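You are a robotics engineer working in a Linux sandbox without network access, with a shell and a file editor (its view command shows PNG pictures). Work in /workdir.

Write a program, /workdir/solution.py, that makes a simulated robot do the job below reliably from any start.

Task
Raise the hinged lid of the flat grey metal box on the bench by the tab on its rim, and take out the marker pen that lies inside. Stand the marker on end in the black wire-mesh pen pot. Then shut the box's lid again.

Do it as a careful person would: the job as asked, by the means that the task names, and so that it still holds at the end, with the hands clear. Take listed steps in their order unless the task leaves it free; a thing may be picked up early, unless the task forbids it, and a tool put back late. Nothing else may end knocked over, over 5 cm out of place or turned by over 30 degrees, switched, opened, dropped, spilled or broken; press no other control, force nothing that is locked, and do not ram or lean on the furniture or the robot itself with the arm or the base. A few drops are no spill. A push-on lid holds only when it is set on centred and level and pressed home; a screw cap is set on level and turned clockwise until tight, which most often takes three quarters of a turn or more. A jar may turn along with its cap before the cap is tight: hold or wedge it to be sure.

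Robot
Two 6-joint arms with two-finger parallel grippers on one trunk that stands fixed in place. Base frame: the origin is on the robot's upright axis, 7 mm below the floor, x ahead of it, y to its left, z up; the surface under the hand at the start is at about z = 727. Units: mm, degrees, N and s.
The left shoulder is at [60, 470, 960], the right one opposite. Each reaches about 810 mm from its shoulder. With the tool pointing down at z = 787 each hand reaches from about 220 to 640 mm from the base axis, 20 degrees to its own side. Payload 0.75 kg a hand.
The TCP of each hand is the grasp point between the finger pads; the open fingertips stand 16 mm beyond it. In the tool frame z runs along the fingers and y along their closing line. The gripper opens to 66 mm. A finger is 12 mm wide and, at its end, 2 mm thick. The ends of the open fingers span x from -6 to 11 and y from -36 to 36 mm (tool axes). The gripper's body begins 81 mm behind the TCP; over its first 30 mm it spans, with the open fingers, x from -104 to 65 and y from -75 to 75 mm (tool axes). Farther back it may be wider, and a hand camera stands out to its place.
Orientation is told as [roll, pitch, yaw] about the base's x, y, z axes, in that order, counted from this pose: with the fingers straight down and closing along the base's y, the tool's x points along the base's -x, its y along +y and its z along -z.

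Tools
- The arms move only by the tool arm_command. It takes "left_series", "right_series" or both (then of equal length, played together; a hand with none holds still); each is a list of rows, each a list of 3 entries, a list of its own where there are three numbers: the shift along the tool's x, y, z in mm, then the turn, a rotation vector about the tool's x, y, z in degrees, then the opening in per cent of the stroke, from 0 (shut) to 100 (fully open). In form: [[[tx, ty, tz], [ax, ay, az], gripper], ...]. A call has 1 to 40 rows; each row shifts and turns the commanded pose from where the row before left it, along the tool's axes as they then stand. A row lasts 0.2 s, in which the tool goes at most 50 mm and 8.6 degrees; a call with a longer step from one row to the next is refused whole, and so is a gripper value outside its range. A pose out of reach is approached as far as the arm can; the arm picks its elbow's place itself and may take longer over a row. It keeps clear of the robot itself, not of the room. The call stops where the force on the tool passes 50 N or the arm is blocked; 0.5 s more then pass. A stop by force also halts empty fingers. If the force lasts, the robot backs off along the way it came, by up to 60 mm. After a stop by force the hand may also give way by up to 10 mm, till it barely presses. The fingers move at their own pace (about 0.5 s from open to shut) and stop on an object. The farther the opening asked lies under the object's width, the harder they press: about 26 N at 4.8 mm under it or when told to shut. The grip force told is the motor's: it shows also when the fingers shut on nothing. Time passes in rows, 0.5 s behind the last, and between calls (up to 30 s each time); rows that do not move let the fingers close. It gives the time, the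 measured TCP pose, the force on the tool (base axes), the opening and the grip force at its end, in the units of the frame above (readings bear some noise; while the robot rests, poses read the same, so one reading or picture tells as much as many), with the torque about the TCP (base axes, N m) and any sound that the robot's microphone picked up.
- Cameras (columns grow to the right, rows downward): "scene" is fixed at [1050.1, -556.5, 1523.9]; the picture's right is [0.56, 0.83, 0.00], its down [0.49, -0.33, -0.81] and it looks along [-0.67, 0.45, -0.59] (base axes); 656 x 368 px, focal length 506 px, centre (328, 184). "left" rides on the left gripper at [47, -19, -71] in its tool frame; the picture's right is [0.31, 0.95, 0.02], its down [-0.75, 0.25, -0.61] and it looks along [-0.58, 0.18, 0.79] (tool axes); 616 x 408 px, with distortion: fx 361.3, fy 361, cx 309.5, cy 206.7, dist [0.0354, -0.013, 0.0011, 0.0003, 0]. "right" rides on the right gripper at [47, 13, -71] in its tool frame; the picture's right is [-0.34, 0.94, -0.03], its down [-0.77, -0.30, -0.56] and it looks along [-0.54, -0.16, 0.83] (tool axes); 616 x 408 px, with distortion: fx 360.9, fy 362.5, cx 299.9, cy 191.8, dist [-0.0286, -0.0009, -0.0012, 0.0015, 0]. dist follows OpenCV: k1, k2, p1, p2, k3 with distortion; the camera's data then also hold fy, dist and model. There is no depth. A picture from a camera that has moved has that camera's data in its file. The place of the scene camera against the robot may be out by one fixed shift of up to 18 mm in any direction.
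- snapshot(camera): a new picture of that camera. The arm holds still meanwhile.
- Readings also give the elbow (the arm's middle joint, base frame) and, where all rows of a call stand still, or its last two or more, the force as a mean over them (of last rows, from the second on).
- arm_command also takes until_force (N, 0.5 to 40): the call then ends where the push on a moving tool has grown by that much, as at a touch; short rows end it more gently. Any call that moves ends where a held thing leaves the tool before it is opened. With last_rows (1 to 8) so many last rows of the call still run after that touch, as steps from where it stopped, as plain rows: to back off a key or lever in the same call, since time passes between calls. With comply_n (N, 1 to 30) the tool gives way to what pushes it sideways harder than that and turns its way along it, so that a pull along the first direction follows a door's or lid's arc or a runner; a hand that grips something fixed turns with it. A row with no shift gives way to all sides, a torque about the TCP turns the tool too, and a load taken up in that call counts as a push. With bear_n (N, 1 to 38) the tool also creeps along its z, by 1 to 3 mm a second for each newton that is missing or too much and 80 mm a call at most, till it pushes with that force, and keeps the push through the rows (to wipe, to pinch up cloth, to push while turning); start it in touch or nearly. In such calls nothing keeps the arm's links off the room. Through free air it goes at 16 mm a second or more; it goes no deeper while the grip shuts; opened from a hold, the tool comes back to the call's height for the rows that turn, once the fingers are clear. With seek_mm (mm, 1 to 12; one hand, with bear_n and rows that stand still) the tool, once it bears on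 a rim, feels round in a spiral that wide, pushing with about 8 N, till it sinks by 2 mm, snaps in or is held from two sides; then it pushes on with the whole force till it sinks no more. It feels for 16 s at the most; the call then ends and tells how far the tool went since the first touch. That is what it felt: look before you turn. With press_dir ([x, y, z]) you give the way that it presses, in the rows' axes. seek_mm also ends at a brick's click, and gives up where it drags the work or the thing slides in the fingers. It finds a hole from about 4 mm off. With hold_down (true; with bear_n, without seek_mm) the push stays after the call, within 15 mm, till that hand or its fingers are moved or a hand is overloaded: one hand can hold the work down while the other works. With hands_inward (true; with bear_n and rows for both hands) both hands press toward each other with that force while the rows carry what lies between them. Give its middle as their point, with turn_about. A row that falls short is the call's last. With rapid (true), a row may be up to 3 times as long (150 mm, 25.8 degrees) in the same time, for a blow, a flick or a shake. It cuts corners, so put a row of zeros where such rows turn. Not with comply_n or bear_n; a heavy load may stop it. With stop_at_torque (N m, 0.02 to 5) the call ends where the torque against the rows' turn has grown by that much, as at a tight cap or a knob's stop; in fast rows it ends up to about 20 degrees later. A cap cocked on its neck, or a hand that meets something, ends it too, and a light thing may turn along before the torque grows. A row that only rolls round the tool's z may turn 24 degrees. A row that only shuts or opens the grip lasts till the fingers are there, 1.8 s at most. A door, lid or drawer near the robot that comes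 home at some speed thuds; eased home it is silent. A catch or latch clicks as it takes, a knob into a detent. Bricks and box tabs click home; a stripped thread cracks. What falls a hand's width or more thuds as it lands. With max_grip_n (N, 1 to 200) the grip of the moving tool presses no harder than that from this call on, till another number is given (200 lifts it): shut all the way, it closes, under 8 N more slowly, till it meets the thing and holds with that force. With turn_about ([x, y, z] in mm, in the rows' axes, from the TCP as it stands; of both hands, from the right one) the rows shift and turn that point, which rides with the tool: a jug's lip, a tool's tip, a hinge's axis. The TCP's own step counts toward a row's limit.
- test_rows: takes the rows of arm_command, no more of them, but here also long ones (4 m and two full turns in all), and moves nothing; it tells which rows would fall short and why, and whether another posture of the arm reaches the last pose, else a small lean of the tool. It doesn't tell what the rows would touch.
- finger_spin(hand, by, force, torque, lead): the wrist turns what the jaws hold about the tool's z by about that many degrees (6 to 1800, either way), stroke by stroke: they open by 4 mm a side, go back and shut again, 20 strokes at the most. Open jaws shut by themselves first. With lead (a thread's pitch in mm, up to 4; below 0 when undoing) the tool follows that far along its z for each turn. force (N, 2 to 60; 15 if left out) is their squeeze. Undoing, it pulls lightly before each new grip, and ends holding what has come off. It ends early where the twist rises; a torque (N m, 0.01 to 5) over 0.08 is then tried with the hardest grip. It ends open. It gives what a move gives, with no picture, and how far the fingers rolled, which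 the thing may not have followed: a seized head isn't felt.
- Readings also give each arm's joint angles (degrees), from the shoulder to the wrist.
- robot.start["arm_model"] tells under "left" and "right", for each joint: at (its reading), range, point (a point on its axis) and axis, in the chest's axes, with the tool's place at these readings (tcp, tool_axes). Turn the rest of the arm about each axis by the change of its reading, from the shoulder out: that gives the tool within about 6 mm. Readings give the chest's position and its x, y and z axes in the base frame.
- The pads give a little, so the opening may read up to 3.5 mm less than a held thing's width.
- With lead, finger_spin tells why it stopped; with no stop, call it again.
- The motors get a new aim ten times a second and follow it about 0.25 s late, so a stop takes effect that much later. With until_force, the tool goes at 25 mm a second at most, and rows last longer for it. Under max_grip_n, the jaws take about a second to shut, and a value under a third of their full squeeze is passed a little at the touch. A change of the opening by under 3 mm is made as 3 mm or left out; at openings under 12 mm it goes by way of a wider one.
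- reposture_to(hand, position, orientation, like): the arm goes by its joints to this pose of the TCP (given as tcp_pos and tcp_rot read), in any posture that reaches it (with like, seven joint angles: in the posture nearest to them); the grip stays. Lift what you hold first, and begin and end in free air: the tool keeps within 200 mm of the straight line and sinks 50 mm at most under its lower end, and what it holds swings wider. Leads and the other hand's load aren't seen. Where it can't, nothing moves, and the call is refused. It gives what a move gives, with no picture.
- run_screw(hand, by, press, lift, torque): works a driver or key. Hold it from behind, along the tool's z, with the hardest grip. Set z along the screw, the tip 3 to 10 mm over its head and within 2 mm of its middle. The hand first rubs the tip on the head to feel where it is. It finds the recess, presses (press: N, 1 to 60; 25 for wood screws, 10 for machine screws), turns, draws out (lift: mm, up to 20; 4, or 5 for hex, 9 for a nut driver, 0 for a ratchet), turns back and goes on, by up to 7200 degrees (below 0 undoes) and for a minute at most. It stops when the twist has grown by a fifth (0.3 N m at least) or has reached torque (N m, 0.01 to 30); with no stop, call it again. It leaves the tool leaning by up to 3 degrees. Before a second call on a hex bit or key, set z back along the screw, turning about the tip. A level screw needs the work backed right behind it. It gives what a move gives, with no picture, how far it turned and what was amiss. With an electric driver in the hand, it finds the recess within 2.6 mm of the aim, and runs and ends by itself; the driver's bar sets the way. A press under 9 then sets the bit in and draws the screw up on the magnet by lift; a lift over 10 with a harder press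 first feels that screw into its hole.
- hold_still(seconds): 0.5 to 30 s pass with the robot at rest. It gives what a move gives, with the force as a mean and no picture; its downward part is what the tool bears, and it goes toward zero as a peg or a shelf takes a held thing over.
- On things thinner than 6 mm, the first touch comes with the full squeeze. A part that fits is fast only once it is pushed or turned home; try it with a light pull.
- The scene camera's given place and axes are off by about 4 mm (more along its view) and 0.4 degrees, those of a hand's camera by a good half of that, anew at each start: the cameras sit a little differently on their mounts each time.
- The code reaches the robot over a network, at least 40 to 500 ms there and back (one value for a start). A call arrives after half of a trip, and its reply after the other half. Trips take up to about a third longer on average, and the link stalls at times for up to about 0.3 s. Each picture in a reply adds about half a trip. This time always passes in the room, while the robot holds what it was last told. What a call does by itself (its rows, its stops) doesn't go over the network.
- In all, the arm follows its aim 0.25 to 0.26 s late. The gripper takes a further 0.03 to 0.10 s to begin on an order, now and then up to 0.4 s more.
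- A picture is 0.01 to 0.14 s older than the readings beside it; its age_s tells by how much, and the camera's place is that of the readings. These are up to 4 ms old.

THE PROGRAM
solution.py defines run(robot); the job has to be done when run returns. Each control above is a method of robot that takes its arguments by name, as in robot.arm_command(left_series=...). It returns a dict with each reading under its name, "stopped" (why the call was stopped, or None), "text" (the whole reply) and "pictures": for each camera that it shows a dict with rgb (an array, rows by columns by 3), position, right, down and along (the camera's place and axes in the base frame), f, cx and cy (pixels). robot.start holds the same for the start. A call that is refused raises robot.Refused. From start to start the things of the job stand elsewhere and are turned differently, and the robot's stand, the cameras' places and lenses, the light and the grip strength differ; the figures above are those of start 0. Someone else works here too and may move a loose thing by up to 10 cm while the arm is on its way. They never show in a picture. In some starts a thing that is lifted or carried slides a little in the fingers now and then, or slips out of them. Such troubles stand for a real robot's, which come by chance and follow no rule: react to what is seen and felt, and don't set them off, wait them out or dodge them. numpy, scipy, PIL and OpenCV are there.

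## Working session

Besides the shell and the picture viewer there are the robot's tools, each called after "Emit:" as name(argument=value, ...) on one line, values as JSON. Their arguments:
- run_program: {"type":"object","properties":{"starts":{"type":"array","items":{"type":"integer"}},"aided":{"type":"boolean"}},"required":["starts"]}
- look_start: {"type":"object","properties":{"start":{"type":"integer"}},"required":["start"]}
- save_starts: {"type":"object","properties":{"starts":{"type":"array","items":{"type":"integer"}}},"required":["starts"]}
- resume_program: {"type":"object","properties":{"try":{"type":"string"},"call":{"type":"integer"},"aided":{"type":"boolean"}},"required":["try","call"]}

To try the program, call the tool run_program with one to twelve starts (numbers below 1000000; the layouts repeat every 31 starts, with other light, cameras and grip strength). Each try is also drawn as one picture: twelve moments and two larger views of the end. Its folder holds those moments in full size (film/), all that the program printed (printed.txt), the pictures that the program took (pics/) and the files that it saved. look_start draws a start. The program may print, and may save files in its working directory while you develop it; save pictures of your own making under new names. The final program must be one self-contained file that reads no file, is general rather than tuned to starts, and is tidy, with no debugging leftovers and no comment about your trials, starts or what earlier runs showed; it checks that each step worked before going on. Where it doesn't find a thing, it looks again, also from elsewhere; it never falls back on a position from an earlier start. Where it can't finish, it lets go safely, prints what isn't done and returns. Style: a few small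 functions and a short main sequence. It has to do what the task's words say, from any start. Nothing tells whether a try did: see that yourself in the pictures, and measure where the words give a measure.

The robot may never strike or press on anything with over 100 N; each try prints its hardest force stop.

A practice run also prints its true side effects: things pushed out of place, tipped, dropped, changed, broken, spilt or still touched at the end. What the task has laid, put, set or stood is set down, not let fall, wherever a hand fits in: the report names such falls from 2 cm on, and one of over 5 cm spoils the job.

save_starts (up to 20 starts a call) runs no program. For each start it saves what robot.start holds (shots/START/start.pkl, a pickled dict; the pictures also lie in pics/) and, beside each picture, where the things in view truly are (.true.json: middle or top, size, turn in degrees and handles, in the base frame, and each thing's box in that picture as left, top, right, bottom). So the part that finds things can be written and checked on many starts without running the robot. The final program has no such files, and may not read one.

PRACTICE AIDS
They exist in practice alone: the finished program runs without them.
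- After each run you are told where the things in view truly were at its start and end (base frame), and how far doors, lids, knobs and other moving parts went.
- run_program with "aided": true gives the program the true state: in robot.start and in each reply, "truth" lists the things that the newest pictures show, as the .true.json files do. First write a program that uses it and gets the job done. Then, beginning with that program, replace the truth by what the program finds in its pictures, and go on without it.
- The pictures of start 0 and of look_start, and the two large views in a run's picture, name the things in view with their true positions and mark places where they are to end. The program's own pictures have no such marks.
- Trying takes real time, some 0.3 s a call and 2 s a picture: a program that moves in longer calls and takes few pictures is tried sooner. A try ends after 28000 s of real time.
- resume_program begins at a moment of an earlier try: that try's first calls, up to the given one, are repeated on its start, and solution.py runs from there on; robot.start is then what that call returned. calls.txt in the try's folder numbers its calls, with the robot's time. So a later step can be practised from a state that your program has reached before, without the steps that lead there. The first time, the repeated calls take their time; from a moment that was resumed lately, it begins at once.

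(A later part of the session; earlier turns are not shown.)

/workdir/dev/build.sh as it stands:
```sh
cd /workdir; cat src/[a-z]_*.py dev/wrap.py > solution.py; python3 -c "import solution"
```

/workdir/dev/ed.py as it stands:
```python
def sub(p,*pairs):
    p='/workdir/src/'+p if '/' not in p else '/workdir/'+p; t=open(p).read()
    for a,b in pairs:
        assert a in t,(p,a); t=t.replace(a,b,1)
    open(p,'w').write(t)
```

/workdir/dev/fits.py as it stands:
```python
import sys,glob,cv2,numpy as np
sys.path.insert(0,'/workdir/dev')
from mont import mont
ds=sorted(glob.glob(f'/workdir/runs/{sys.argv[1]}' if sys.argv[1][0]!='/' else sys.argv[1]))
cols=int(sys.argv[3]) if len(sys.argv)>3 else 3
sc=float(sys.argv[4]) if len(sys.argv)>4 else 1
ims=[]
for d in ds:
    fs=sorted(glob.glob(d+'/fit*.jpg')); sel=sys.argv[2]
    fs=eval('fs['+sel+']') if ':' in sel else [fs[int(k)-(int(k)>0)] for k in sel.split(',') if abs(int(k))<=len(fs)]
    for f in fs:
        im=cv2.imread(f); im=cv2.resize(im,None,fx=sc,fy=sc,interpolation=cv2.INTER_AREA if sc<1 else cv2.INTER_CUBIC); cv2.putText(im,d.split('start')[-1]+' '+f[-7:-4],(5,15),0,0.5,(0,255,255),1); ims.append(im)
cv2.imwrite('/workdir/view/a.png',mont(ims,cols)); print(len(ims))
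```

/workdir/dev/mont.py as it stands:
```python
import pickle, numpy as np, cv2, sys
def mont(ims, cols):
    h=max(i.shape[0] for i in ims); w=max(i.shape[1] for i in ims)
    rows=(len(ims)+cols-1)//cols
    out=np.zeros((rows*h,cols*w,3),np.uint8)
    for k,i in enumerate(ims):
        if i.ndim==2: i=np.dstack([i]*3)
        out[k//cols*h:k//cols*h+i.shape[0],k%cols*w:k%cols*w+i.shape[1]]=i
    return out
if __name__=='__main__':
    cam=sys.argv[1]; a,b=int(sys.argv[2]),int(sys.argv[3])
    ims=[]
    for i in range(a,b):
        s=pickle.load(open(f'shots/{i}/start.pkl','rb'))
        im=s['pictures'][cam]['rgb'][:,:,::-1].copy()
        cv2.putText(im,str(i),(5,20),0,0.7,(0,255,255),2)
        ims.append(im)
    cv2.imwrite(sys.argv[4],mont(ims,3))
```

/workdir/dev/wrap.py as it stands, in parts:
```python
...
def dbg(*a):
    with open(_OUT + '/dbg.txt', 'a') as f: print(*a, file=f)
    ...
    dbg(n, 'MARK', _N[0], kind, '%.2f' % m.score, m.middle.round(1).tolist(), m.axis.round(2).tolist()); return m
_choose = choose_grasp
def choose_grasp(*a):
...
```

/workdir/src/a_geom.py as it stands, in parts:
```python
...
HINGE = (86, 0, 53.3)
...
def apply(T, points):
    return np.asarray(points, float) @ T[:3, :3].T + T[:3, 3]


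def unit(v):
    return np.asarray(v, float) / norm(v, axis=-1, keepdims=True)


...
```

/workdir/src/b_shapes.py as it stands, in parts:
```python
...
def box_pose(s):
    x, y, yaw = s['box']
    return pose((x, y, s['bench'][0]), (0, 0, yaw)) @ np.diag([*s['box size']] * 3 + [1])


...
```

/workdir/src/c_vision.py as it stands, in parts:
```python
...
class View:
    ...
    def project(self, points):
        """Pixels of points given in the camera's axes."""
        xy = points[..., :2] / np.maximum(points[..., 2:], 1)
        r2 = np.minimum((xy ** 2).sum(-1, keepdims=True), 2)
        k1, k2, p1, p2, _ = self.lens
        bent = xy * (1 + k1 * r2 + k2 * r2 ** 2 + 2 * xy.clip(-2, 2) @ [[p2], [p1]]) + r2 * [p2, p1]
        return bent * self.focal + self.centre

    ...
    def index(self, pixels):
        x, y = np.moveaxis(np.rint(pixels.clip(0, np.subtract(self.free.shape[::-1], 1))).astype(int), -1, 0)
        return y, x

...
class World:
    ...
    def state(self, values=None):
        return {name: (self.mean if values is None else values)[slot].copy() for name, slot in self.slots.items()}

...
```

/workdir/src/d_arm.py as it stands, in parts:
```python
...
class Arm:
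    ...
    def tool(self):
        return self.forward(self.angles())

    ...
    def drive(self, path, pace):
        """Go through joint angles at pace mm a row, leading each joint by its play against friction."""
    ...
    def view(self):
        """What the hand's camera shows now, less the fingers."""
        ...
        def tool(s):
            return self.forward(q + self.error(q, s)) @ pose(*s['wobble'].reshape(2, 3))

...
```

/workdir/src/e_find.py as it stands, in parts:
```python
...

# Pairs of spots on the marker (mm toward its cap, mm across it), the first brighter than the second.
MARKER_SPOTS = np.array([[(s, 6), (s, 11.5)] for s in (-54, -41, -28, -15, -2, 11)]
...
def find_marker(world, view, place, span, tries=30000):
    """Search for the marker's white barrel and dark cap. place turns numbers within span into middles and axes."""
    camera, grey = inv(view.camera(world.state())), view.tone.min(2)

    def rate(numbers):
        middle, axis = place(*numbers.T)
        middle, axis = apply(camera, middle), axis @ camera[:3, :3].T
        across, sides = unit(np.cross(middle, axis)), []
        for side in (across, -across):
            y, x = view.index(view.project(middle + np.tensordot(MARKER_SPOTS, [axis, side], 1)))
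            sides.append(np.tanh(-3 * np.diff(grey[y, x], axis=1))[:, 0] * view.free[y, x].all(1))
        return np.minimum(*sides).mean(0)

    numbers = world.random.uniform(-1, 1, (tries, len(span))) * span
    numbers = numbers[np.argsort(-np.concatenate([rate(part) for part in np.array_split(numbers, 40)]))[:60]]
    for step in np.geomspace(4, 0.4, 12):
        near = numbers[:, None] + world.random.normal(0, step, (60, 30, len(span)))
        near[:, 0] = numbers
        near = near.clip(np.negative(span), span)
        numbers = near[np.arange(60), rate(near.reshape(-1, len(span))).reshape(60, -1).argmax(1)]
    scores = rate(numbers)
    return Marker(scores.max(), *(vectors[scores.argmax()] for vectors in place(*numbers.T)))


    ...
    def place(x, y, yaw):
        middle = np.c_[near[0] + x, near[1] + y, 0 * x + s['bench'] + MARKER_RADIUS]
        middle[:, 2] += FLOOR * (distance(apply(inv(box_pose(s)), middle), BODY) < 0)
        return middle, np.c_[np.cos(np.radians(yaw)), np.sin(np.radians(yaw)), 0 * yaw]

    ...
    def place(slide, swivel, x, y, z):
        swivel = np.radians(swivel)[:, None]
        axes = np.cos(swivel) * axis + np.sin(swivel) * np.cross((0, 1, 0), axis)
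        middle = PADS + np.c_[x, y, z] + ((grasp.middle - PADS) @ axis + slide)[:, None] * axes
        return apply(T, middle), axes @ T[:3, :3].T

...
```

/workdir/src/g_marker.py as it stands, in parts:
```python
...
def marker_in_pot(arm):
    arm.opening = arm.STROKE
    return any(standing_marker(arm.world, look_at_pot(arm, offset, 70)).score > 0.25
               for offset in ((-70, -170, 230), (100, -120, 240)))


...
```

Emit:
run_program(starts=[0,3], aided=true)

```text
start 0: the program ran to its end; ended at 139 s after 67 calls; force stops 0; side effects: none; picture: runs/008_start0/film.png
truly, at the start (base frame, mm): cash box lid middle [415.0, 23.0, 800.0], turned to -0.0 degrees (shut 0.0, open 105.0); pen pot top [349.0, -207.0, 731.0], turned -8.0 degrees; cash box middle [419.0, 23.0, 753.0], turned -87.0 degrees; pen pot middle [349.0, -207.0, 776.0], turned -8.0 degrees; orange carrying handle middle [462.0, -368.0, 797.0], turned to -0.0 degrees (shut 0.0, open 95.0); craft case lid middle [453.0, -374.0, 786.0], turned to -0.0 degrees (shut 0.0, open 112.0); orange clasp middle [407.0, -405.0, 770.0], turned to -0.0 degrees (shut 0.0, open 80.0); craft case middle [452.0, -375.0, 753.0], turned -56.0 degrees; card trimming middle [583.0, -278.0, 729.0], turned 71.0 degrees; beige film offcut middle [573.0, -304.0, 727.0], its own corners [[564.0, -291.0, 727.0], [570.0, -320.0, 727.0], [583.0, -317.0, 727.0], [577.0, -288.0, 727.0]], 100% lying open; coral blossom sprig middle [699.0, -10.0, 765.0], turned -11.0 degrees; card trimming middle [600.0, -265.0, 729.0], turned 36.0 degrees; piece of cardboard middle [688.0, 228.0, 728.0], turned -89.0 degrees; white blossom sprig middle [719.0, 65.0, 764.0], turned 57.0 degrees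; pink film offcut middle [580.0, -335.0, 727.0], its own corners [[573.0, -328.0, 727.0], [576.0, -344.0, 727.0], [587.0, -342.0, 727.0], [583.0, -326.0, 727.0]], 100% lying open; card trimming middle [599.0, -302.0, 729.0], turned -15.0 degrees
truly, at the end (base frame, mm): cash box lid middle [416.0, 23.0, 800.0], turned to -0.0 degrees (shut 0.0, open 105.0); pen pot top [349.0, -207.0, 731.0], turned -8.0 degrees; orange carrying handle middle [462.0, -368.0, 797.0], turned to -0.0 degrees (shut 0.0, open 95.0); craft case lid middle [453.0, -374.0, 786.0], turned to -0.0 degrees (shut 0.0, open 112.0); orange clasp middle [407.0, -405.0, 770.0], turned to -0.0 degrees (shut 0.0, open 80.0); craft case middle [452.0, -375.0, 753.0], turned -56.0 degrees; pen pot middle [349.0, -207.0, 776.0], turned -8.0 degrees
truly, parts that move: cash box lid turns from 0 (shut) to 105 (open) degrees: -0 at the start, -0 to 105 on the way, -0 at the end; orange carrying handle turns from 0 (shut) to 95 (open) degrees: -0 at the start, -0 to -0 on the way, -0 at the end; craft case lid turns from 0 (shut) to 112 (open) degrees: -0 at the start, -0 to -0 on the way, -0 at the end; orange clasp turns from 0 (shut) to 80 (open) degrees: -0 at the start, -0 to -0 on the way, -0 at the end

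start 3: the program ran to its end; ended at 149 s after 68 calls; force stops 0; side effects: none; picture: runs/008_start3/film.png
truly, at the start (base frame, mm): cash box lid middle [380.0, 5.0, 788.0], turned to -0.0 degrees (shut 0.0, open 105.0); pen pot top [389.0, -196.0, 721.0], turned 71.0 degrees; pen pot middle [389.0, -196.0, 766.0], turned 71.0 degrees; orange carrying handle middle [427.0, -403.0, 787.0], turned to -0.0 degrees (shut 0.0, open 95.0); craft case lid middle [416.0, -404.0, 776.0], turned to -0.0 degrees (shut 0.0, open 112.0); orange clasp middle [361.0, -411.0, 760.0], turned to -0.0 degrees (shut 0.0, open 80.0); craft case middle [414.0, -404.0, 743.0], turned -83.0 degrees; card trimming middle [529.0, -311.0, 719.0], turned 68.0 degrees; beige film offcut middle [519.0, -337.0, 717.0], its own corners [[510.0, -323.0, 717.0], [514.0, -352.0, 717.0], [528.0, -350.0, 717.0], [523.0, -321.0, 717.0]], 100% lying open; card trimming middle [548.0, -299.0, 719.0], turned 33.0 degrees; cash box middle [383.0, 6.0, 742.0], turned -81.0 degrees; pink film offcut middle [523.0, -368.0, 717.0], its own corners [[516.0, -361.0, 717.0], [519.0, -377.0, 717.0], [530.0, -375.0, 717.0], [527.0, -359.0, 717.0]], 100% lying open; card trimming middle [544.0, -336.0, 719.0], turned -18.0 degrees; card trimming middle [557.0, -322.0, 719.0], turned -50.0 degrees; green film offcut middle [558.0, -330.0, 718.0], its own corners [[540.0, -311.0, 718.0], [551.0, -353.0, 717.0], [576.0, -348.0, 719.0], [566.0, -305.0, 717.0]], 100% lying open; card trimming middle [550.0, -350.0, 719.0], turned -16.0 degrees
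truly, at the end (base frame, mm): cash box lid middle [380.0, 4.0, 788.0], turned to -0.0 degrees (shut 0.0, open 105.0); pen pot top [389.0, -196.0, 721.0], turned 71.0 degrees; orange carrying handle middle [427.0, -403.0, 787.0], turned to -0.0 degrees (shut 0.0, open 95.0); craft case lid middle [416.0, -404.0, 776.0], turned to -0.0 degrees (shut 0.0, open 112.0); craft case middle [414.0, -404.0, 743.0], turned -83.0 degrees; pen pot middle [389.0, -196.0, 766.0], turned 71.0 degrees
truly, parts that move: cash box lid turns from 0 (shut) to 105 (open) degrees: -0 at the start, -0 to 105 on the way, -0 at the end; orange carrying handle turns from 0 (shut) to 95 (open) degrees: -0 at the start, -0 to -0 on the way, -0 at the end; craft case lid turns from 0 (shut) to 112 (open) degrees: -0 at the start, -0 to -0 on the way, -0 at the end; orange clasp turns from 0 (shut) to 80 (open) degrees: -0 at the start, -0 to -0 on the way, -0 at the end
```

```bash
cd /workdir && cat runs/008_start0/dbg.txt | sed 's/, /,/g; s/ q \[[^]]*\]//' | cut -c1-130 | awk '!/ left / || /NOTE/'; grep -E "NOTE|T |MARK|REJ|PRINT" runs/008_start3/dbg.txt | grep -v " ok" | cut -c1-170
```

```text
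0 FIT 1 <lambda> 0.90 ok
1 FIT 2 <lambda> 0.91 ok
2 6.6 right 9 p [342.3,-398.2,1147.2] F [12,4,8] w 65.9 0.1
   T cash box lid (-0.0,[503.0,27.0,779.0])
   T pen pot [349.0,-207.0,776.0]
3 FIT 3 box 0.77 ok (0.77 0.77 0.39 0.42) [722.2] [412.0,27.3,2.7] [1.001] [-0.0]
3 FIT 4 pot 0.70 ok (0.70 0.70) [340.6,-207.9]
5 FIT 5 box 0.78 ok (0.78 0.79 0.62 0.63) [719.8] [412.7,19.6,3.0] [0.999] [0.0]
7 FIT 6 box 0.80 ok (0.80 0.81 0.29 0.40) [722.6] [414.4,22.2,2.8] [0.993] [-0.0]
9 FIT 7 box 0.76 ok [725.5] [411.9,21.7,3.0] [0.991] [-0.0]
11 FIT 8 box 0.65 ok [726.8] [413.1,21.7,2.9] [0.99] [-0.1]
   T cash box lid (105.0,[503.0,27.0,779.0])
   T marker pen ([419.0,23.0,740.0],-87.0,0,[135.0,20.0,18.0])
34 FIT 9 box 0.69 ok (0.39 0.39 0.69 0.69) [726.2] [412.0,21.6,3.1] [0.988] [104.9]
36 76.5 right 11 p [303.2,-330.4,965.5] F [2,1,7] w 65.9 0.0
37 FIT 10 pot 0.51 ok (0.51 0.51) [343.7,-213.3]
37 MARK 11 standing 0.45 [346.5,-204.1,799.0] [-0.03,-0.07,1.0]
38 81.4 right 12 p [346.2,-398.3,1147.3] F [1,-1,-9] w 65.9 0.1
40 FIT 12 box 0.64 ok (0.30 0.41 0.64 0.63) [725.5] [410.5,21.1,2.9] [0.986] [104.8]
42 FIT 13 box 0.77 ok [724.8] [409.3,21.0,3.0] [0.988] [104.9]
44 FIT 14 box 0.66 ok [724.7] [409.4,20.7,3.0] [0.987] [104.9]
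60 121.0 left 9 p [326.0,38.4,794.1] F [-7,9,8] w 34.8 0.3 NOTE ['heard: thud'] None
   T cash box lid (-0.0,[504.0,27.0,779.0])
   T marker pen ([420.0,23.0,740.0],-87.0,0,[135.0,20.0,18.0])
66 FIT 15 box 0.78 ok (0.78 0.78 0.19 0.28) [724.8] [411.6,20.5,3.1] [0.987] [0.0]
   T cash box lid (-0.0, [464.0, 19.0, 768.0])
   T pen pot [389.0, -196.0, 766.0]
   T cash box lid (105.0, [464.0, 18.0, 768.0])
   T marker pen ([384.0, 4.0, 730.0], -80.0, 0, [135.0, 20.0, 18.0])
37 MARK 11 standing 0.45 [394.0, -188.9, 792.8] [-0.07, -0.1, 0.99]
   T cash box lid (-0.0, [465.0, 18.0, 768.0])
```

View /workdir/runs/008_start0/film.png

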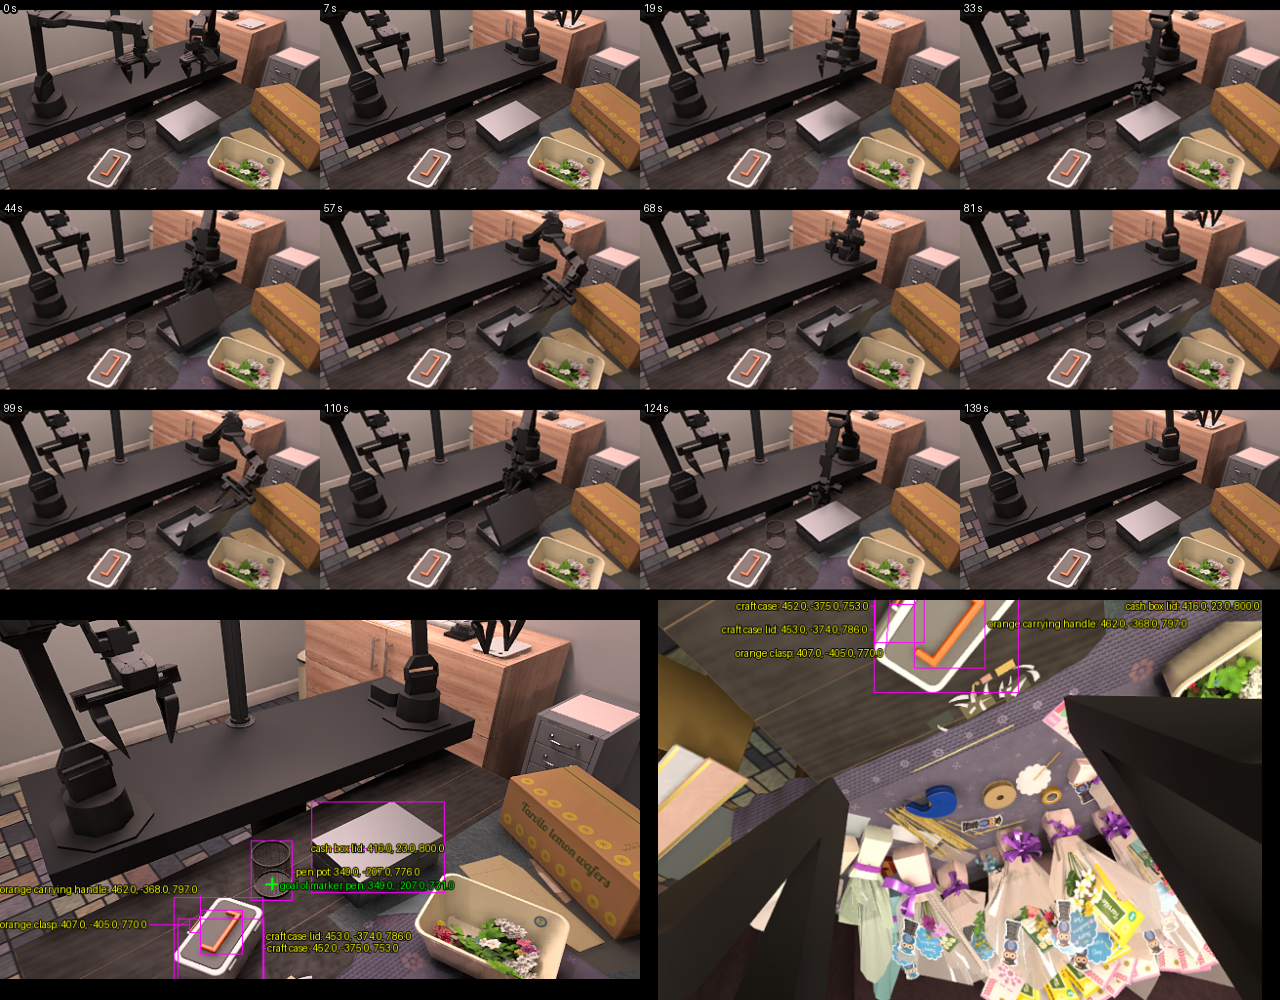

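```bash
cd /workdir/dev; python3 - <<'EOF'
from ed import sub
t=open('/workdir/src/e_find.py').read()
a=t.index("# Pairs of spots"); b=t.index("    numbers = world.random.uniform")
t=t[:a]+'''# Pairs of patches on one side of the marker, the first brighter than the second.
# A patch is a few spots, each so many mm from the middle toward the cap, and so many mm across.
MARKER_SPOTS = np.array(
    [[[(s + k, 6) for k in range(0, 20, 4)], [(s + k, 11.5) for k in range(0, 20, 4)]] for s in (-56, -30, -4)]
    + [[[(s + k, 13) for k in range(0, 20, 4)], [(s + k, 6) for k in range(0, 20, 4)]] for s in (24, 46)]
    + [[[(bright, t) for t in range(1, 6)], [(dark, t) for t in range(1, 6)]]
       for bright, dark in ((13, 22), (-56, -65), (72, 63))])


def find_marker(world, view, place, span, tries=30000):
    """Search for the marker's white barrel and dark cap. place turns numbers within span into middles and axes."""
    camera, grey = inv(view.camera(world.state())), cv2.GaussianBlur(view.tone.min(2), (0, 0), 1)

    def rate(numbers, spots=MARKER_SPOTS):
        middle, axis = place(*numbers.T)
        middle, axis = apply(camera, middle), axis @ camera[:3, :3].T
        across = unit(np.cross(middle, axis))
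        y, x = view.index(view.project(middle + np.tensordot([spots, spots * (1, -1)], [axis, across], 1)))
        tone, seen = grey[y, x].mean(3), view.free[y, x].all((2, 3))
        edges = (np.tanh(2.5 * (tone[:, :, 0] - tone[:, :, 1])) * seen).min(0).mean(0)
        return edges * np.clip((tone[:, :3, 0].mean((0, 1)) - tone[:, 3:5, 1].mean((0, 1))) / 0.7, 0, 1)

'''+t[b:]
t=t.replace("[rate(part) for part in np.array_split(numbers, 40)]","coarse").replace("    numbers = numbers[np.argsort","    coarse = [rate(part, MARKER_SPOTS[:, :, 2:3]) for part in np.array_split(numbers, 40)]\n    numbers = numbers[np.argsort")
open('/workdir/src/e_find.py','w').write(t)
sub('dev/wrap.py',("_choose = choose_grasp","""_swing = swing_lid
def swing_lid(arm):
    out = []; drive = arm.drive
    def d(*a):
        drive(*a); s = arm.world.state(); p = (apply(inv(box_pose(s)) @ arm.tool(), (-3, arm.width / 2, 16)) - HINGE) * s['box size']
        out.append('%.0f' % (np.hypot(p[0], p[2]) - 170 * s['box size'][0]))
    arm.drive = d
    try: _swing(arm)
    finally: del arm.drive; dbg('SWING', *out)
_choose = choose_grasp"""))
EOF
cat > show.sh <<'EOF'
# compact log: show.sh run
cat /workdir/runs/$1/dbg.txt | sed 's/, /,/g; s/ q \[[^]]*\]//; s/\.0\b//g' | cut -c1-${2:-150} | awk '(!/ left / || /NOTE/) && !/lambda/'
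EOF
sh build.sh
```

```text
(no output)
```

Emit:
run_program(starts=[0,3], aided=true)

```text
start 0: the program ran to its end; ended at 77 s after 37 calls; force stops 0; side effects: none; picture: runs/009_start0/film.png
truly, at the start (base frame, mm): cash box lid middle [415.0, 23.0, 800.0], turned to -0.0 degrees (shut 0.0, open 105.0); pen pot top [349.0, -207.0, 731.0], turned -8.0 degrees; cash box middle [419.0, 23.0, 753.0], turned -87.0 degrees; pen pot middle [349.0, -207.0, 776.0], turned -8.0 degrees; orange carrying handle middle [462.0, -368.0, 797.0], turned to -0.0 degrees (shut 0.0, open 95.0); craft case lid middle [453.0, -374.0, 786.0], turned to -0.0 degrees (shut 0.0, open 112.0); orange clasp middle [407.0, -405.0, 770.0], turned to -0.0 degrees (shut 0.0, open 80.0); craft case middle [452.0, -375.0, 753.0], turned -56.0 degrees; card trimming middle [583.0, -278.0, 729.0], turned 71.0 degrees; beige film offcut middle [573.0, -304.0, 727.0], its own corners [[564.0, -291.0, 727.0], [570.0, -320.0, 727.0], [583.0, -317.0, 727.0], [577.0, -288.0, 727.0]], 100% lying open; coral blossom sprig middle [699.0, -10.0, 765.0], turned -11.0 degrees; card trimming middle [600.0, -265.0, 729.0], turned 36.0 degrees; piece of cardboard middle [688.0, 228.0, 728.0], turned -89.0 degrees; white blossom sprig middle [719.0, 65.0, 764.0], turned 57.0 degrees; pink film offcut middle [580.0, -335.0, 727.0], its own corners [[573.0, -328.0, 727.0], [576.0, -344.0, 727.0], [587.0, -342.0, 727.0], [583.0, -326.0, 727.0]], 100% lying open; card trimming middle [599.0, -302.0, 729.0], turned -15.0 degrees
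truly, at the end (base frame, mm): cash box lid middle [546.0, 29.0, 859.0], turned to 105.0 degrees (shut 0.0, open 105.0); marker pen middle [419.0, 23.0, 740.0], turned -87.0 degrees; pen pot top [349.0, -207.0, 731.0], turned -8.0 degrees; orange clasp middle [407.0, -405.0, 770.0], turned to -0.0 degrees (shut 0.0, open 80.0); orange carrying handle middle [462.0, -368.0, 797.0], turned to -0.0 degrees (shut 0.0, open 95.0); craft case lid middle [453.0, -374.0, 786.0], turned to -0.0 degrees (shut 0.0, open 112.0); pen pot middle [349.0, -207.0, 776.0], turned -8.0 degrees; craft case middle [452.0, -375.0, 753.0], turned -56.0 degrees; beige film offcut middle [573.0, -304.0, 727.0], its own corners [[564.0, -291.0, 727.0], [570.0, -320.0, 727.0], [583.0, -317.0, 727.0], [577.0, -288.0, 727.0]], 100% lying open; card trimming middle [583.0, -278.0, 729.0], turned 71.0 degrees; card trimming middle [599.0, -302.0, 729.0], turned -15.0 degrees; card trimming middle [605.0, -315.0, 729.0], turned -12.0 degrees; card trimming middle [600.0, -265.0, 729.0], turned 36.0 degrees; green film offcut middle [613.0, -295.0, 728.0], its own corners [[593.0, -278.0, 728.0], [606.0, -318.0, 727.0], [632.0, -312.0, 729.0], [619.0, -270.0, 727.0]], 100% lying open; card trimming middle [611.0, -287.0, 729.0], turned -46.0 degrees; grey film offcut middle [620.0, -359.0, 727.0], its own corners [[600.0, -336.0, 727.0], [612.0, -388.0, 727.0], [640.0, -381.0, 727.0], [628.0, -329.0, 727.0]], 100% lying open
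truly, parts that move: cash box lid turns from 0 (shut) to 105 (open) degrees: -0 at the start, -0 to 105 on the way, 105 at the end; orange carrying handle turns from 0 (shut) to 95 (open) degrees: -0 at the start, -0 to -0 on the way, -0 at the end; craft case lid turns from 0 (shut) to 112 (open) degrees: -0 at the start, -0 to -0 on the way, -0 at the end; orange clasp turns from 0 (shut) to 80 (open) degrees: -0 at the start, -0 to -0 on the way, -0 at the end
ker
    return find_marker(world, view, place, (30,) * 5)
  File "solution.py", line 959, in find_marker
    _draw(view, [(view.project(c + p[0] * a + k * p[1] * t), 1 - j) for pair in MARKER_SPOTS for j, p in enumerate(pair) for k in (1, -1)], '%d %s %.2f' % (n, kind, m.score))
                                   ~~~~~^~~
ValueError: operands could not be broadcast together with shapes (2,) (3,)

start 3: the program ran to its end; ended at 81 s after 36 calls; force stops 0; side effects: none; picture: runs/009_start3/film.png
truly, at the start (base frame, mm): cash box lid middle [380.0, 5.0, 788.0], turned to -0.0 degrees (shut 0.0, open 105.0); pen pot top [389.0, -196.0, 721.0], turned 71.0 degrees; pen pot middle [389.0, -196.0, 766.0], turned 71.0 degrees; orange carrying handle middle [427.0, -403.0, 787.0], turned to -0.0 degrees (shut 0.0, open 95.0); craft case lid middle [416.0, -404.0, 776.0], turned to -0.0 degrees (shut 0.0, open 112.0); orange clasp middle [361.0, -411.0, 760.0], turned to -0.0 degrees (shut 0.0, open 80.0); craft case middle [414.0, -404.0, 743.0], turned -83.0 degrees; card trimming middle [529.0, -311.0, 719.0], turned 68.0 degrees; beige film offcut middle [519.0, -337.0, 717.0], its own corners [[510.0, -323.0, 717.0], [514.0, -352.0, 717.0], [528.0, -350.0, 717.0],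 [523.0, -321.0, 717.0]], 100% lying open; card trimming middle [548.0, -299.0, 719.0], turned 33.0 degrees; cash box middle [383.0, 6.0, 742.0], turned -81.0 degrees; pink film offcut middle [523.0, -368.0, 717.0], its own corners [[516.0, -361.0, 717.0], [519.0, -377.0, 717.0], [530.0, -375.0, 717.0], [527.0, -359.0, 717.0]], 100% lying open; card trimming middle [544.0, -336.0, 719.0], turned -18.0 degrees; card trimming middle [557.0, -322.0, 719.0], turned -50.0 degrees; green film offcut middle [558.0, -330.0, 718.0], its own corners [[540.0, -311.0, 718.0], [551.0, -353.0, 717.0], [576.0, -348.0, 719.0], [566.0, -305.0, 717.0]], 100% lying open; card trimming middle [550.0, -350.0, 719.0], turned -16.0 degrees
truly, at the end (base frame, mm): cash box lid middle [505.0, 25.0, 845.0], turned to 105.0 degrees (shut 0.0, open 105.0); marker pen middle [384.0, 5.0, 730.0], turned -80.0 degrees; orange carrying handle middle [427.0, -403.0, 787.0], turned to -0.0 degrees (shut 0.0, open 95.0); craft case lid middle [416.0, -404.0, 776.0], turned to -0.0 degrees (shut 0.0, open 112.0); pen pot middle [389.0, -196.0, 766.0], turned 71.0 degrees; craft case middle [414.0, -404.0, 743.0], turned -83.0 degrees; beige film offcut middle [519.0, -337.0, 717.0], its own corners [[510.0, -323.0, 717.0], [514.0, -352.0, 717.0], [528.0, -350.0, 717.0], [523.0, -321.0, 717.0]], 100% lying open; card trimming middle [529.0, -311.0, 719.0], turned 68.0 degrees; pink film offcut middle [523.0, -368.0, 717.0], its own corners [[516.0, -361.0, 717.0], [519.0, -377.0, 717.0], [530.0, -375.0, 717.0], [527.0, -359.0, 717.0]], 100% lying open; cream film offcut middle [528.0, -389.0, 722.0], its own corners [[542.0, -390.0, 719.0], [521.0, -379.0, 722.0], [521.0, -384.0, 729.0], [541.0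, -394.0, 727.0]], 86% lying open; card trimming middle [548.0, -299.0, 719.0], turned 33.0 degrees; card trimming middle [537.0, -372.0, 719.0], turned -21.0 degrees; card trimming middle [550.0, -350.0, 719.0], turned -16.0 degrees; green film offcut middle [558.0, -330.0, 718.0], its own corners [[540.0, -311.0, 718.0], [551.0, -353.0, 717.0], [576.0, -348.0, 719.0], [566.0, -305.0, 717.0]], 100% lying open; card trimming middle [557.0, -322.0, 719.0], turned -50.0 degrees; card trimming middle [536.0, -419.0, 719.0], turned 80.0 degrees
truly, parts that move: cash box lid turns from 0 (shut) to 105 (open) degrees: -0 at the start, -0 to 105 on the way, 105 at the end; orange carrying handle turns from 0 (shut) to 95 (open) degrees: -0 at the start, -0 to -0 on the way, -0 at the end; craft case lid turns from 0 (shut) to 112 (open) degrees: -0 at the start, -0 to -0 on the way, -0 at the end; orange clasp turns from 0 (shut) to 80 (open) degrees: -0 at the start, -0 to -0 on the way, -0 at the end
ker
    return find_marker(world, view, place, (30,) * 5)
  File "solution.py", line 959, in find_marker
    _draw(view, [(view.project(c + p[0] * a + k * p[1] * t), 1 - j) for pair in MARKER_SPOTS for j, p in enumerate(pair) for k in (1, -1)], '%d %s %.2f' % (n, kind, m.score))
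                                   ~~~~~^~~
ValueError: operands could not be broadcast together with shapes (2,) (3,)
```

```bash
cd /workdir; sh dev/show.sh 009_start0 | tail -n +10; sh dev/show.sh 009_start3 | grep -E "NOTE| T |MARK|REJ|PRINT|SWING|GRASP"
```

```text
SWING 4 6 6 5 5 5 6 7 7 5 5 6 6 5 4 2 18 48
   T cash box lid (105,[503,27,779])
   T marker pen ([419,23,740],-87,0,[135,20,18])
34 FIT 9 box 0.69 ok (0.39 0.47 0.69 0.70) [724.3] [412.8,20.3,3.2] [0.99] [104.9]
36 76.4 right 11 p [303.7,-332.1,963.8] F [2,1,7] w 65.9 0.1
37 FIT 10 pot 0.52 ok (0.52 0.52) [344.8,-214.5]
Traceback (most recent call last):
  File "solution.py",line 979,in run
    try: _run(rec)
         ~~~~^^^^^
  File "solution.py",line 901,in run
    step()
    ~~~~^^
  File "solution.py",line 852,in move_marker
    if not marker_in_pot(arm):
           ~~~~~~~~~~~~~^^^^^
  File "solution.py",line 845,in marker_in_pot
    return any(standing_marker(arm.world,look_at_pot(arm,offset,70)).score > 0.25
  File "solution.py",line 845,in <genexpr>
    return any(standing_marker(arm.world,look_at_pot(arm,offset,70)).score > 0.25
               ~~~~~~~~~~~~~~~^^^^^^^^^^^^^^^^^^^^^^^^^^^^^^^^^^^^^^^^^
  File "solution.py",line 612,in standing_marker
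    return find_marker(world,view,place,(30,) * 5)
  File "solution.py",line 959,in find_marker
    _draw(view,[(view.project(c + p[0] * a + k * p[1] * t),1 - j) for pair in MARKER_SPOTS for j,p in enumerate(pair) for k in (1,-1)],'%d %s %.2f' % 
                                   ~~~~~^~~
ValueError: operands could not be broadcast together with shapes (2,) (3,) 

PRINT ker
    return find_marker(world,view,place,(30,) * 5)
  File "solution.py",line 959,in find_marker
    _draw(view,[(view.project(c + p[0] * a + k * p[1] * t),1 - j) for pair in MARKER_SPOTS for j,p in enumerate(pair) for k in (1,-1)],'%d %s %.2f' % 
                                   ~~~~~^~~
ValueError: operands could not be broadcast together with shapes (2,) (3,) 

   T cash box lid (-0,[464,19,768])
   T pen pot [389,-196,766]
SWING 4 4 3 4 7 8 6 6 5 5 4 4 6 5 4 4 23 59
   T cash box lid (105,[465,18,768])
   T marker pen ([384,5,730],-80,0,[135,20,18])
    _draw(view,[(view.project(c + p[0] * a + k * p[1] * t),1 - j) for pair in MARKER_SPOTS for j,p in enumerate(pair) for k in (1,-1)],'%d %s %.2f' % 
PRINT ker
    _draw(view,[(view.project(c + p[0] * a + k * p[1] * t),1 - j) for pair in MARKER_SPOTS for j,p in enumerate(pair) for k in (1,-1)],'%d %s %.2f' % 
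```

```bash
cd /workdir/dev; sed -i 's/for j, p in enumerate(pair) for k/for j, pp in enumerate(pair) for p in pp[::2] for k/' wrap.py; sh build.sh
```

```text
(no output)
```

Emit:
run_program(starts=[1], aided=true)

```text
start 1: the program ran to its end; ended at 153 s after 66 calls; force stops 0; side effects: none; picture: runs/010_start1/film.png
truly, at the start (base frame, mm): cash box lid middle [386.0, 14.0, 802.0], turned to -0.0 degrees (shut 0.0, open 105.0); pen pot top [312.0, -215.0, 733.0], turned -123.0 degrees; cash box middle [390.0, 15.0, 755.0], turned -86.0 degrees; pen pot middle [312.0, -215.0, 778.0], turned -123.0 degrees; orange clasp middle [378.0, -388.0, 773.0], turned to -0.0 degrees (shut 0.0, open 80.0); orange carrying handle middle [431.0, -428.0, 800.0], turned to -0.0 degrees (shut 0.0, open 95.0); craft case lid middle [422.0, -422.0, 789.0], turned to -0.0 degrees (shut 0.0, open 112.0); piece of cardboard middle [748.0, 163.0, 731.0], turned -92.0 degrees; white blossom sprig middle [733.0, 5.0, 767.0], turned 51.0 degrees; coral blossom sprig middle [703.0, -66.0, 768.0], turned -18.0 degrees; craft case middle [421.0, -421.0, 755.0], turned -127.0 degrees
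truly, at the end (base frame, mm): cash box lid middle [386.0, 13.0, 802.0], turned to -0.0 degrees (shut 0.0, open 105.0); pen pot top [312.0, -215.0, 733.0], turned -123.0 degrees; orange carrying handle middle [431.0, -428.0, 800.0], turned to -0.0 degrees (shut 0.0, open 95.0); craft case lid middle [422.0, -422.0, 789.0], turned to -0.0 degrees (shut 0.0, open 112.0); orange clasp middle [378.0, -388.0, 773.0], turned to -0.0 degrees (shut 0.0, open 80.0); craft case middle [421.0, -421.0, 755.0], turned -127.0 degrees; pen pot middle [312.0, -215.0, 778.0], turned -123.0 degrees
truly, parts that move: cash box lid turns from 0 (shut) to 105 (open) degrees: -0 at the start, -0 to 105 on the way, -0 at the end; orange clasp turns from 0 (shut) to 80 (open) degrees: -0 at the start, -0 to -0 on the way, -0 at the end; orange carrying handle turns from 0 (shut) to 95 (open) degrees: -0 at the start, -0 to -0 on the way, -0 at the end; craft case lid turns from 0 (shut) to 112 (open) degrees: -0 at the start, -0 to -0 on the way, -0 at the end
```

```bash
cd /workdir; sh dev/show.sh 010_start1 | tail -n +4
```

```text
3 FIT 3 box 0.89 ok (0.89 0.89 0.48 0.48) [722.5] [384.6,13,3.4] [0.995] [0]
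3 FIT 4 pot 0.65 ok (0.65 0.66) [308.6,-221.1]
5 FIT 5 box 0.77 ok (0.77 0.78 0.60 0.61) [723.8] [391.9,17.1,3.3] [0.992] [0]
7 FIT 6 box 0.87 ok (0.87 0.87 0.27 0.39) [725.7] [394.8,18.6,3.1] [0.989] [0]
9 FIT 7 box 0.72 ok [729.8] [393.6,15.8,3.4] [0.986] [0]
11 FIT 8 box 0.73 ok [729.7] [393.8,15.6,3.4] [0.986] [0]
SWING 4 5 3 5 7 6 5 5 6 7 5 4 6 6 5 3 21 53
   T cash box lid (105,[473,19,782])
   T marker pen ([390,14,742],-86,0,[135,20,18])
33 FIT 9 box 0.64 ok (0.32 0.53 0.64 0.65) [729.1] [392.6,15.9,3.6] [0.983] [104.9]
35 83.7 right 11 p [270,-332.5,968.1] F [1,0,7] w 66 0
36 FIT 10 pot 0.51 ok (0.51 0.51) [314.4,-217]
36 MARK 11 standing 0.31 [314.1,-225,792.1] [-0.21,-0.49,0.85]
37 89 right 12 p [347.1,-400.3,1144.6] F [2,0,-9] w 66 0.1
39 FIT 12 box 0.62 ok (0.27 0.36 0.62 0.63) [728.6] [391.1,15.6,3.5] [0.982] [104.8]
41 FIT 13 box 0.69 ok [730] [389.7,16.1,3.5] [0.98] [104.9]
43 FIT 14 box 0.80 ok [730.4] [389.5,16.7,3.4] [0.981] [104.9]
SWING 6 6 7 5 6 5 4 6 3 3 4 5 5 3 2 4 19 29
   T cash box lid (-0,[474,19,782])
65 FIT 15 box 0.76 ok (0.76 0.76 0.22 0.30) [730.6] [391,15.7,3.6] [0.98] [0]
```

```bash
cd /workdir; python3 dev/fits.py '010*' 5,9,11 3 1
```

```text
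3
```

View /workdir/view/a.png

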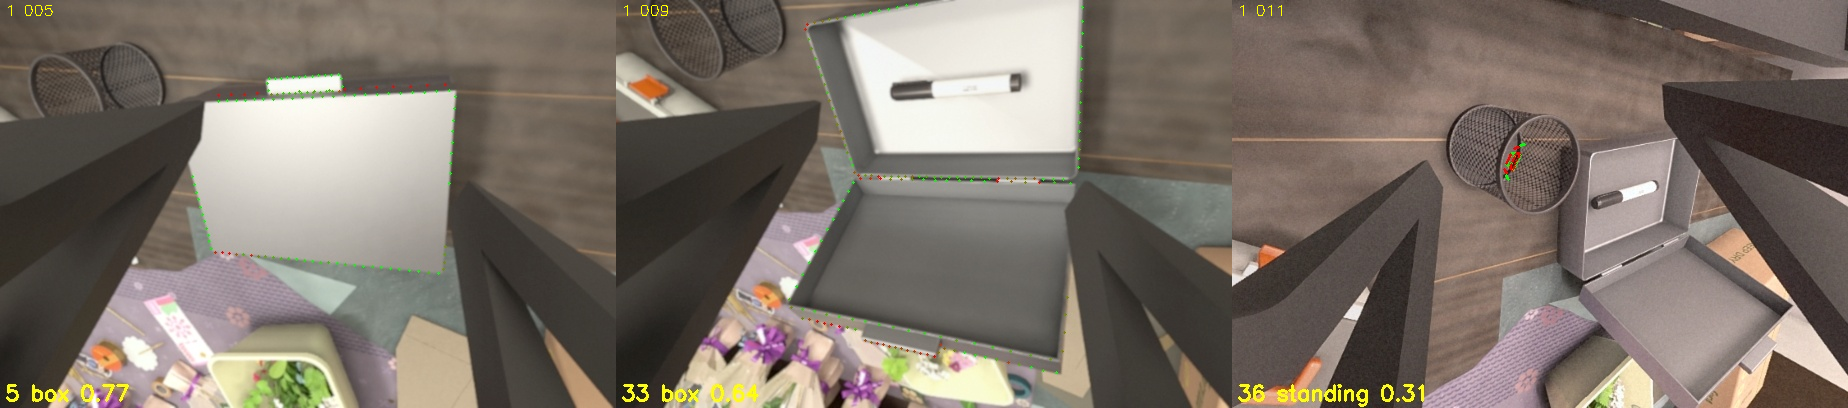

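```bash
cd /workdir/dev; python3 - <<'EOF'
from ed import sub
sub('e_find.py',('''        across = unit(np.cross(middle, axis))
        y, x = view.index(view.project(middle + np.tensordot([spots, spots * (1, -1)], [axis, across], 1)))''','''        across = np.cross(unit(middle), axis)
        y, x = view.index(view.project(middle + np.tensordot([spots, spots * (1, -1)], [axis, unit(across)], 1)))'''),
('''        return edges * np.clip((tone[:, :3, 0].mean((0, 1)) - tone[:, 3:5, 1].mean((0, 1))) / 0.7, 0, 1)
''','''        contrast = tone[:, :3, 0].mean((0, 1)) - tone[:, 3:5, 1].mean((0, 1))
        return edges * np.clip(contrast / 0.8, 0, 1) * np.minimum(2 * norm(across, axis=1), 1) ** 2
'''))
sub('g_marker.py',("((-70, -170, 230), (100, -120, 240))","((-50, -200, 190), (110, -170, 190))"),("score > 0.25\n","score > 0.3\n"))
EOF
sh build.sh
```

```text
(no output)
```

Emit:
run_program(starts=[1], aided=true)

```text
start 1: the program ran to its end; ended at 257 s after 104 calls; force stops 0; side effects: none; picture: runs/011_start1/film.png
truly, at the start (base frame, mm): cash box lid middle [386.0, 14.0, 802.0], turned to -0.0 degrees (shut 0.0, open 105.0); pen pot top [312.0, -215.0, 733.0], turned -123.0 degrees; cash box middle [390.0, 15.0, 755.0], turned -86.0 degrees; pen pot middle [312.0, -215.0, 778.0], turned -123.0 degrees; orange clasp middle [378.0, -388.0, 773.0], turned to -0.0 degrees (shut 0.0, open 80.0); orange carrying handle middle [431.0, -428.0, 800.0], turned to -0.0 degrees (shut 0.0, open 95.0); craft case lid middle [422.0, -422.0, 789.0], turned to -0.0 degrees (shut 0.0, open 112.0); piece of cardboard middle [748.0, 163.0, 731.0], turned -92.0 degrees; white blossom sprig middle [733.0, 5.0, 767.0], turned 51.0 degrees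; coral blossom sprig middle [703.0, -66.0, 768.0], turned -18.0 degrees; craft case middle [421.0, -421.0, 755.0], turned -127.0 degrees
truly, at the end (base frame, mm): cash box lid middle [376.0, 13.0, 802.0], turned to -0.0 degrees (shut 0.0, open 105.0); marker pen middle [308.0, -211.0, 795.0], turned 109.0 degrees; pen pot top [312.0, -215.0, 733.0], turned -124.0 degrees; orange carrying handle middle [431.0, -428.0, 800.0], turned to -0.0 degrees (shut 0.0, open 95.0); craft case lid middle [422.0, -422.0, 789.0], turned to -0.0 degrees (shut 0.0, open 112.0); orange clasp middle [378.0, -388.0, 773.0], turned to -0.0 degrees (shut 0.0, open 80.0); craft case middle [421.0, -421.0, 755.0], turned -127.0 degrees; pen pot middle [312.0, -215.0, 778.0], turned -124.0 degrees
truly, parts that move: cash box lid turns from 0 (shut) to 105 (open) degrees: -0 at the start, -0 to 105 on the way, -0 at the end; orange clasp turns from 0 (shut) to 80 (open) degrees: -0 at the start, -0 to -0 on the way, -0 at the end; orange carrying handle turns from 0 (shut) to 95 (open) degrees: -0 at the start, -0 to -0 on the way, -0 at the end; craft case lid turns from 0 (shut) to 112 (open) degrees: -0 at the start, -0 to -0 on the way, -0 at the end
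trying to stand the marker in the pot: the marker could not be lined up with the pot
```

```bash
cd /workdir; sh dev/show.sh 011_start1 | tail -n +13
```

```text
33 FIT 9 box 0.66 ok (0.35 0.46 0.66 0.66) [729.3] [393,15.5,3.8] [0.984] [104.9]
35 84.6 right 13 p [286,-352.9,937.6] F [3,0,6] w 66 0.2
36 FIT 10 pot 0.53 ok (0.53 0.52) [313.4,-217.2]
36 MARK 11 standing 0.12 [311.7,-216.3,800.8] [-0.1,-0.22,0.97]
37 90.2 right 13 p [389.2,-335.5,924.4] F [-18,-2,2] w 66 0
38 FIT 12 pot 0.58 ok (0.58 0.57) [311.9,-217.3]
38 MARK 13 standing 0.20 [303.6,-236.7,797.7] [-0.38,0.11,0.92]
39 96.1 right 13 p [354.4,-64.2,950.6] F [5,4,-6] w 66 0
40 FIT 14 box 0.66 ok (0.42 0.49 0.66 0.69) [731.9] [388.5,16.5,3.3] [0.977] [105]
40 MARK 15 lying 0.77 [389,17.4,744.9] [0.06,-1,-0]
GRASP [39.6  0.  22.7] [-0.94,-0,-0.34] [ 48.1  47.5  79.   21.6  41.1 119.6]
41 108.5 right 21 p [394.6,-27.6,851.2] F [-2,-4,5] w 66 0
42 FIT 16 pot 0.50 ok (0.50 0.50) [309.2,-217.3]
43 FIT 17 box 0.77 ok [731.8] [388.5,16.6,3.3] [0.977] [105]
43 MARK 18 lying 0.52 [390.7,14.5,744.8] [0.06,-1,-0]
44 114 right 7 p [392.6,-30.4,768.3] F [3,4,5] w 43.9 0.1
45 115.8 right 5 p [396.6,-29.3,748.1] F [-14,-14,9] w 43.5 0
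46 117 right 2 p [397.3,-28.8,747.9] F [9,6,12] w 42.8 0
47 118.2 right 2 p [396.8,-28.8,747.9] F [14,13,7] w 43.9 0
48 119.8 right 3 p [396.1,-30.4,747.9] F [10,8,6] w 19 23.7
49 122.7 right 10 p [392.8,-28.8,877.4] F [-1,-1,-10] w 19 23
50 131.3 right 38 p [295.8,-224.9,963.7] F [2,2,7] w 19 22.8
   T cash box lid (105,[464,16,782])
   T marker pen ([314,-223,913],168,90,[135,20,18])
52 FIT 19 pot 0.48 ok (0.48 0.49) [308.8,-216.2]
52 MARK 20 held 0.68 [307.1,-225.4,912] [0.01,-0.03,1]
53 138.9 right 5 p [297.2,-215.1,969.8] F [0,-1,-11] w 19 22.6
   T marker pen ([315,-213,919],119,88,[135,20,18])
55 FIT 21 pot 0.46 ok (0.46 0.47) [308.4,-216]
55 MARK 22 held 0.77 [312,-201,925.7] [0,0.05,1]
56 144.9 right 5 p [292.4,-231.7,964.1] F [3,2,6] w 19 22.9
   T marker pen ([310,-227,913],-114,92,[135,20,18])
58 FIT 23 pot 0.53 ok (0.53 0.53) [308.4,-215.8]
58 MARK 24 held 0.73 [302.9,-225.8,916.8] [0.01,-0.11,0.99]
59 151 right 5 p [297.2,-217.4,964.9] F [-1,-2,-12] w 19 22.8
   T marker pen ([315,-218,915],102,86,[135,20,18])
61 FIT 25 pot 0.47 ok (0.47 0.47) [308.4,-215.7]
61 MARK 26 held 0.71 [312,-202.5,923] [0,0.06,1]
62 156.8 right 5 p [292.8,-231.8,961.9] F [2,3,6] w 19 22.5
   T marker pen ([311,-229,911],163,90,[135,20,18])
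64 FIT 27 pot 0.53 ok (0.53 0.52) [308.3,-215.4]
64 MARK 28 held 0.70 [302.4,-222,917.4] [0,-0.09,1]
PRINT trying to stand the marker in the pot: the marker could not be lined up with the pot
69 171.3 right 3 p [291.8,-231.9,961.3] F [3,1,5] w 32 0.1 NOTE ['heard: thud'] None
70 173 right 4 p [291.9,-260.7,972.3] F [-1,2,-10] w 32 0
71 175.4 right 8 p [293.9,-261.8,1059.8] F [1,2,-10] w 32 0
72 183.2 right 35 p [350.2,-396.9,1146.2] F [1,0,-9] w 32 0
73 186.7 right 13 p [279.3,-353.8,931.9] F [2,0,6] w 66 0
   T marker pen ([308,-211,795],109,72,[135,20,18])
74 FIT 29 pot 0.46 ok (0.46 0.46) [308.6,-215.9]
74 MARK 30 standing 0.83 [303,-215.2,794.7] [-0.2,0.46,0.87]
75 192.5 right 14 p [351.9,-398,1145] F [2,-2,-9] w 66 0.1
77 FIT 31 box 0.61 ok (0.25 0.43 0.37 0.61) [730.2] [377.2,15.5,1.1] [0.981] [104.8]
79 FIT 32 box 0.62 ok [730] [377.8,15.6,1.2] [0.981] [104.9]
81 FIT 33 box 0.78 ok [730.2] [377.4,16.1,1.1] [0.981] [105]
SWING 8 7 6 4 6 4 5 7 4 5 5 4 5 3 2 4 19 30
   T cash box lid (-0,[464,16,782])
103 FIT 34 box 0.77 ok (0.77 0.77 0.20 0.29) [730.3] [379.1,15.1,1.4] [0.98] [0.1]
```

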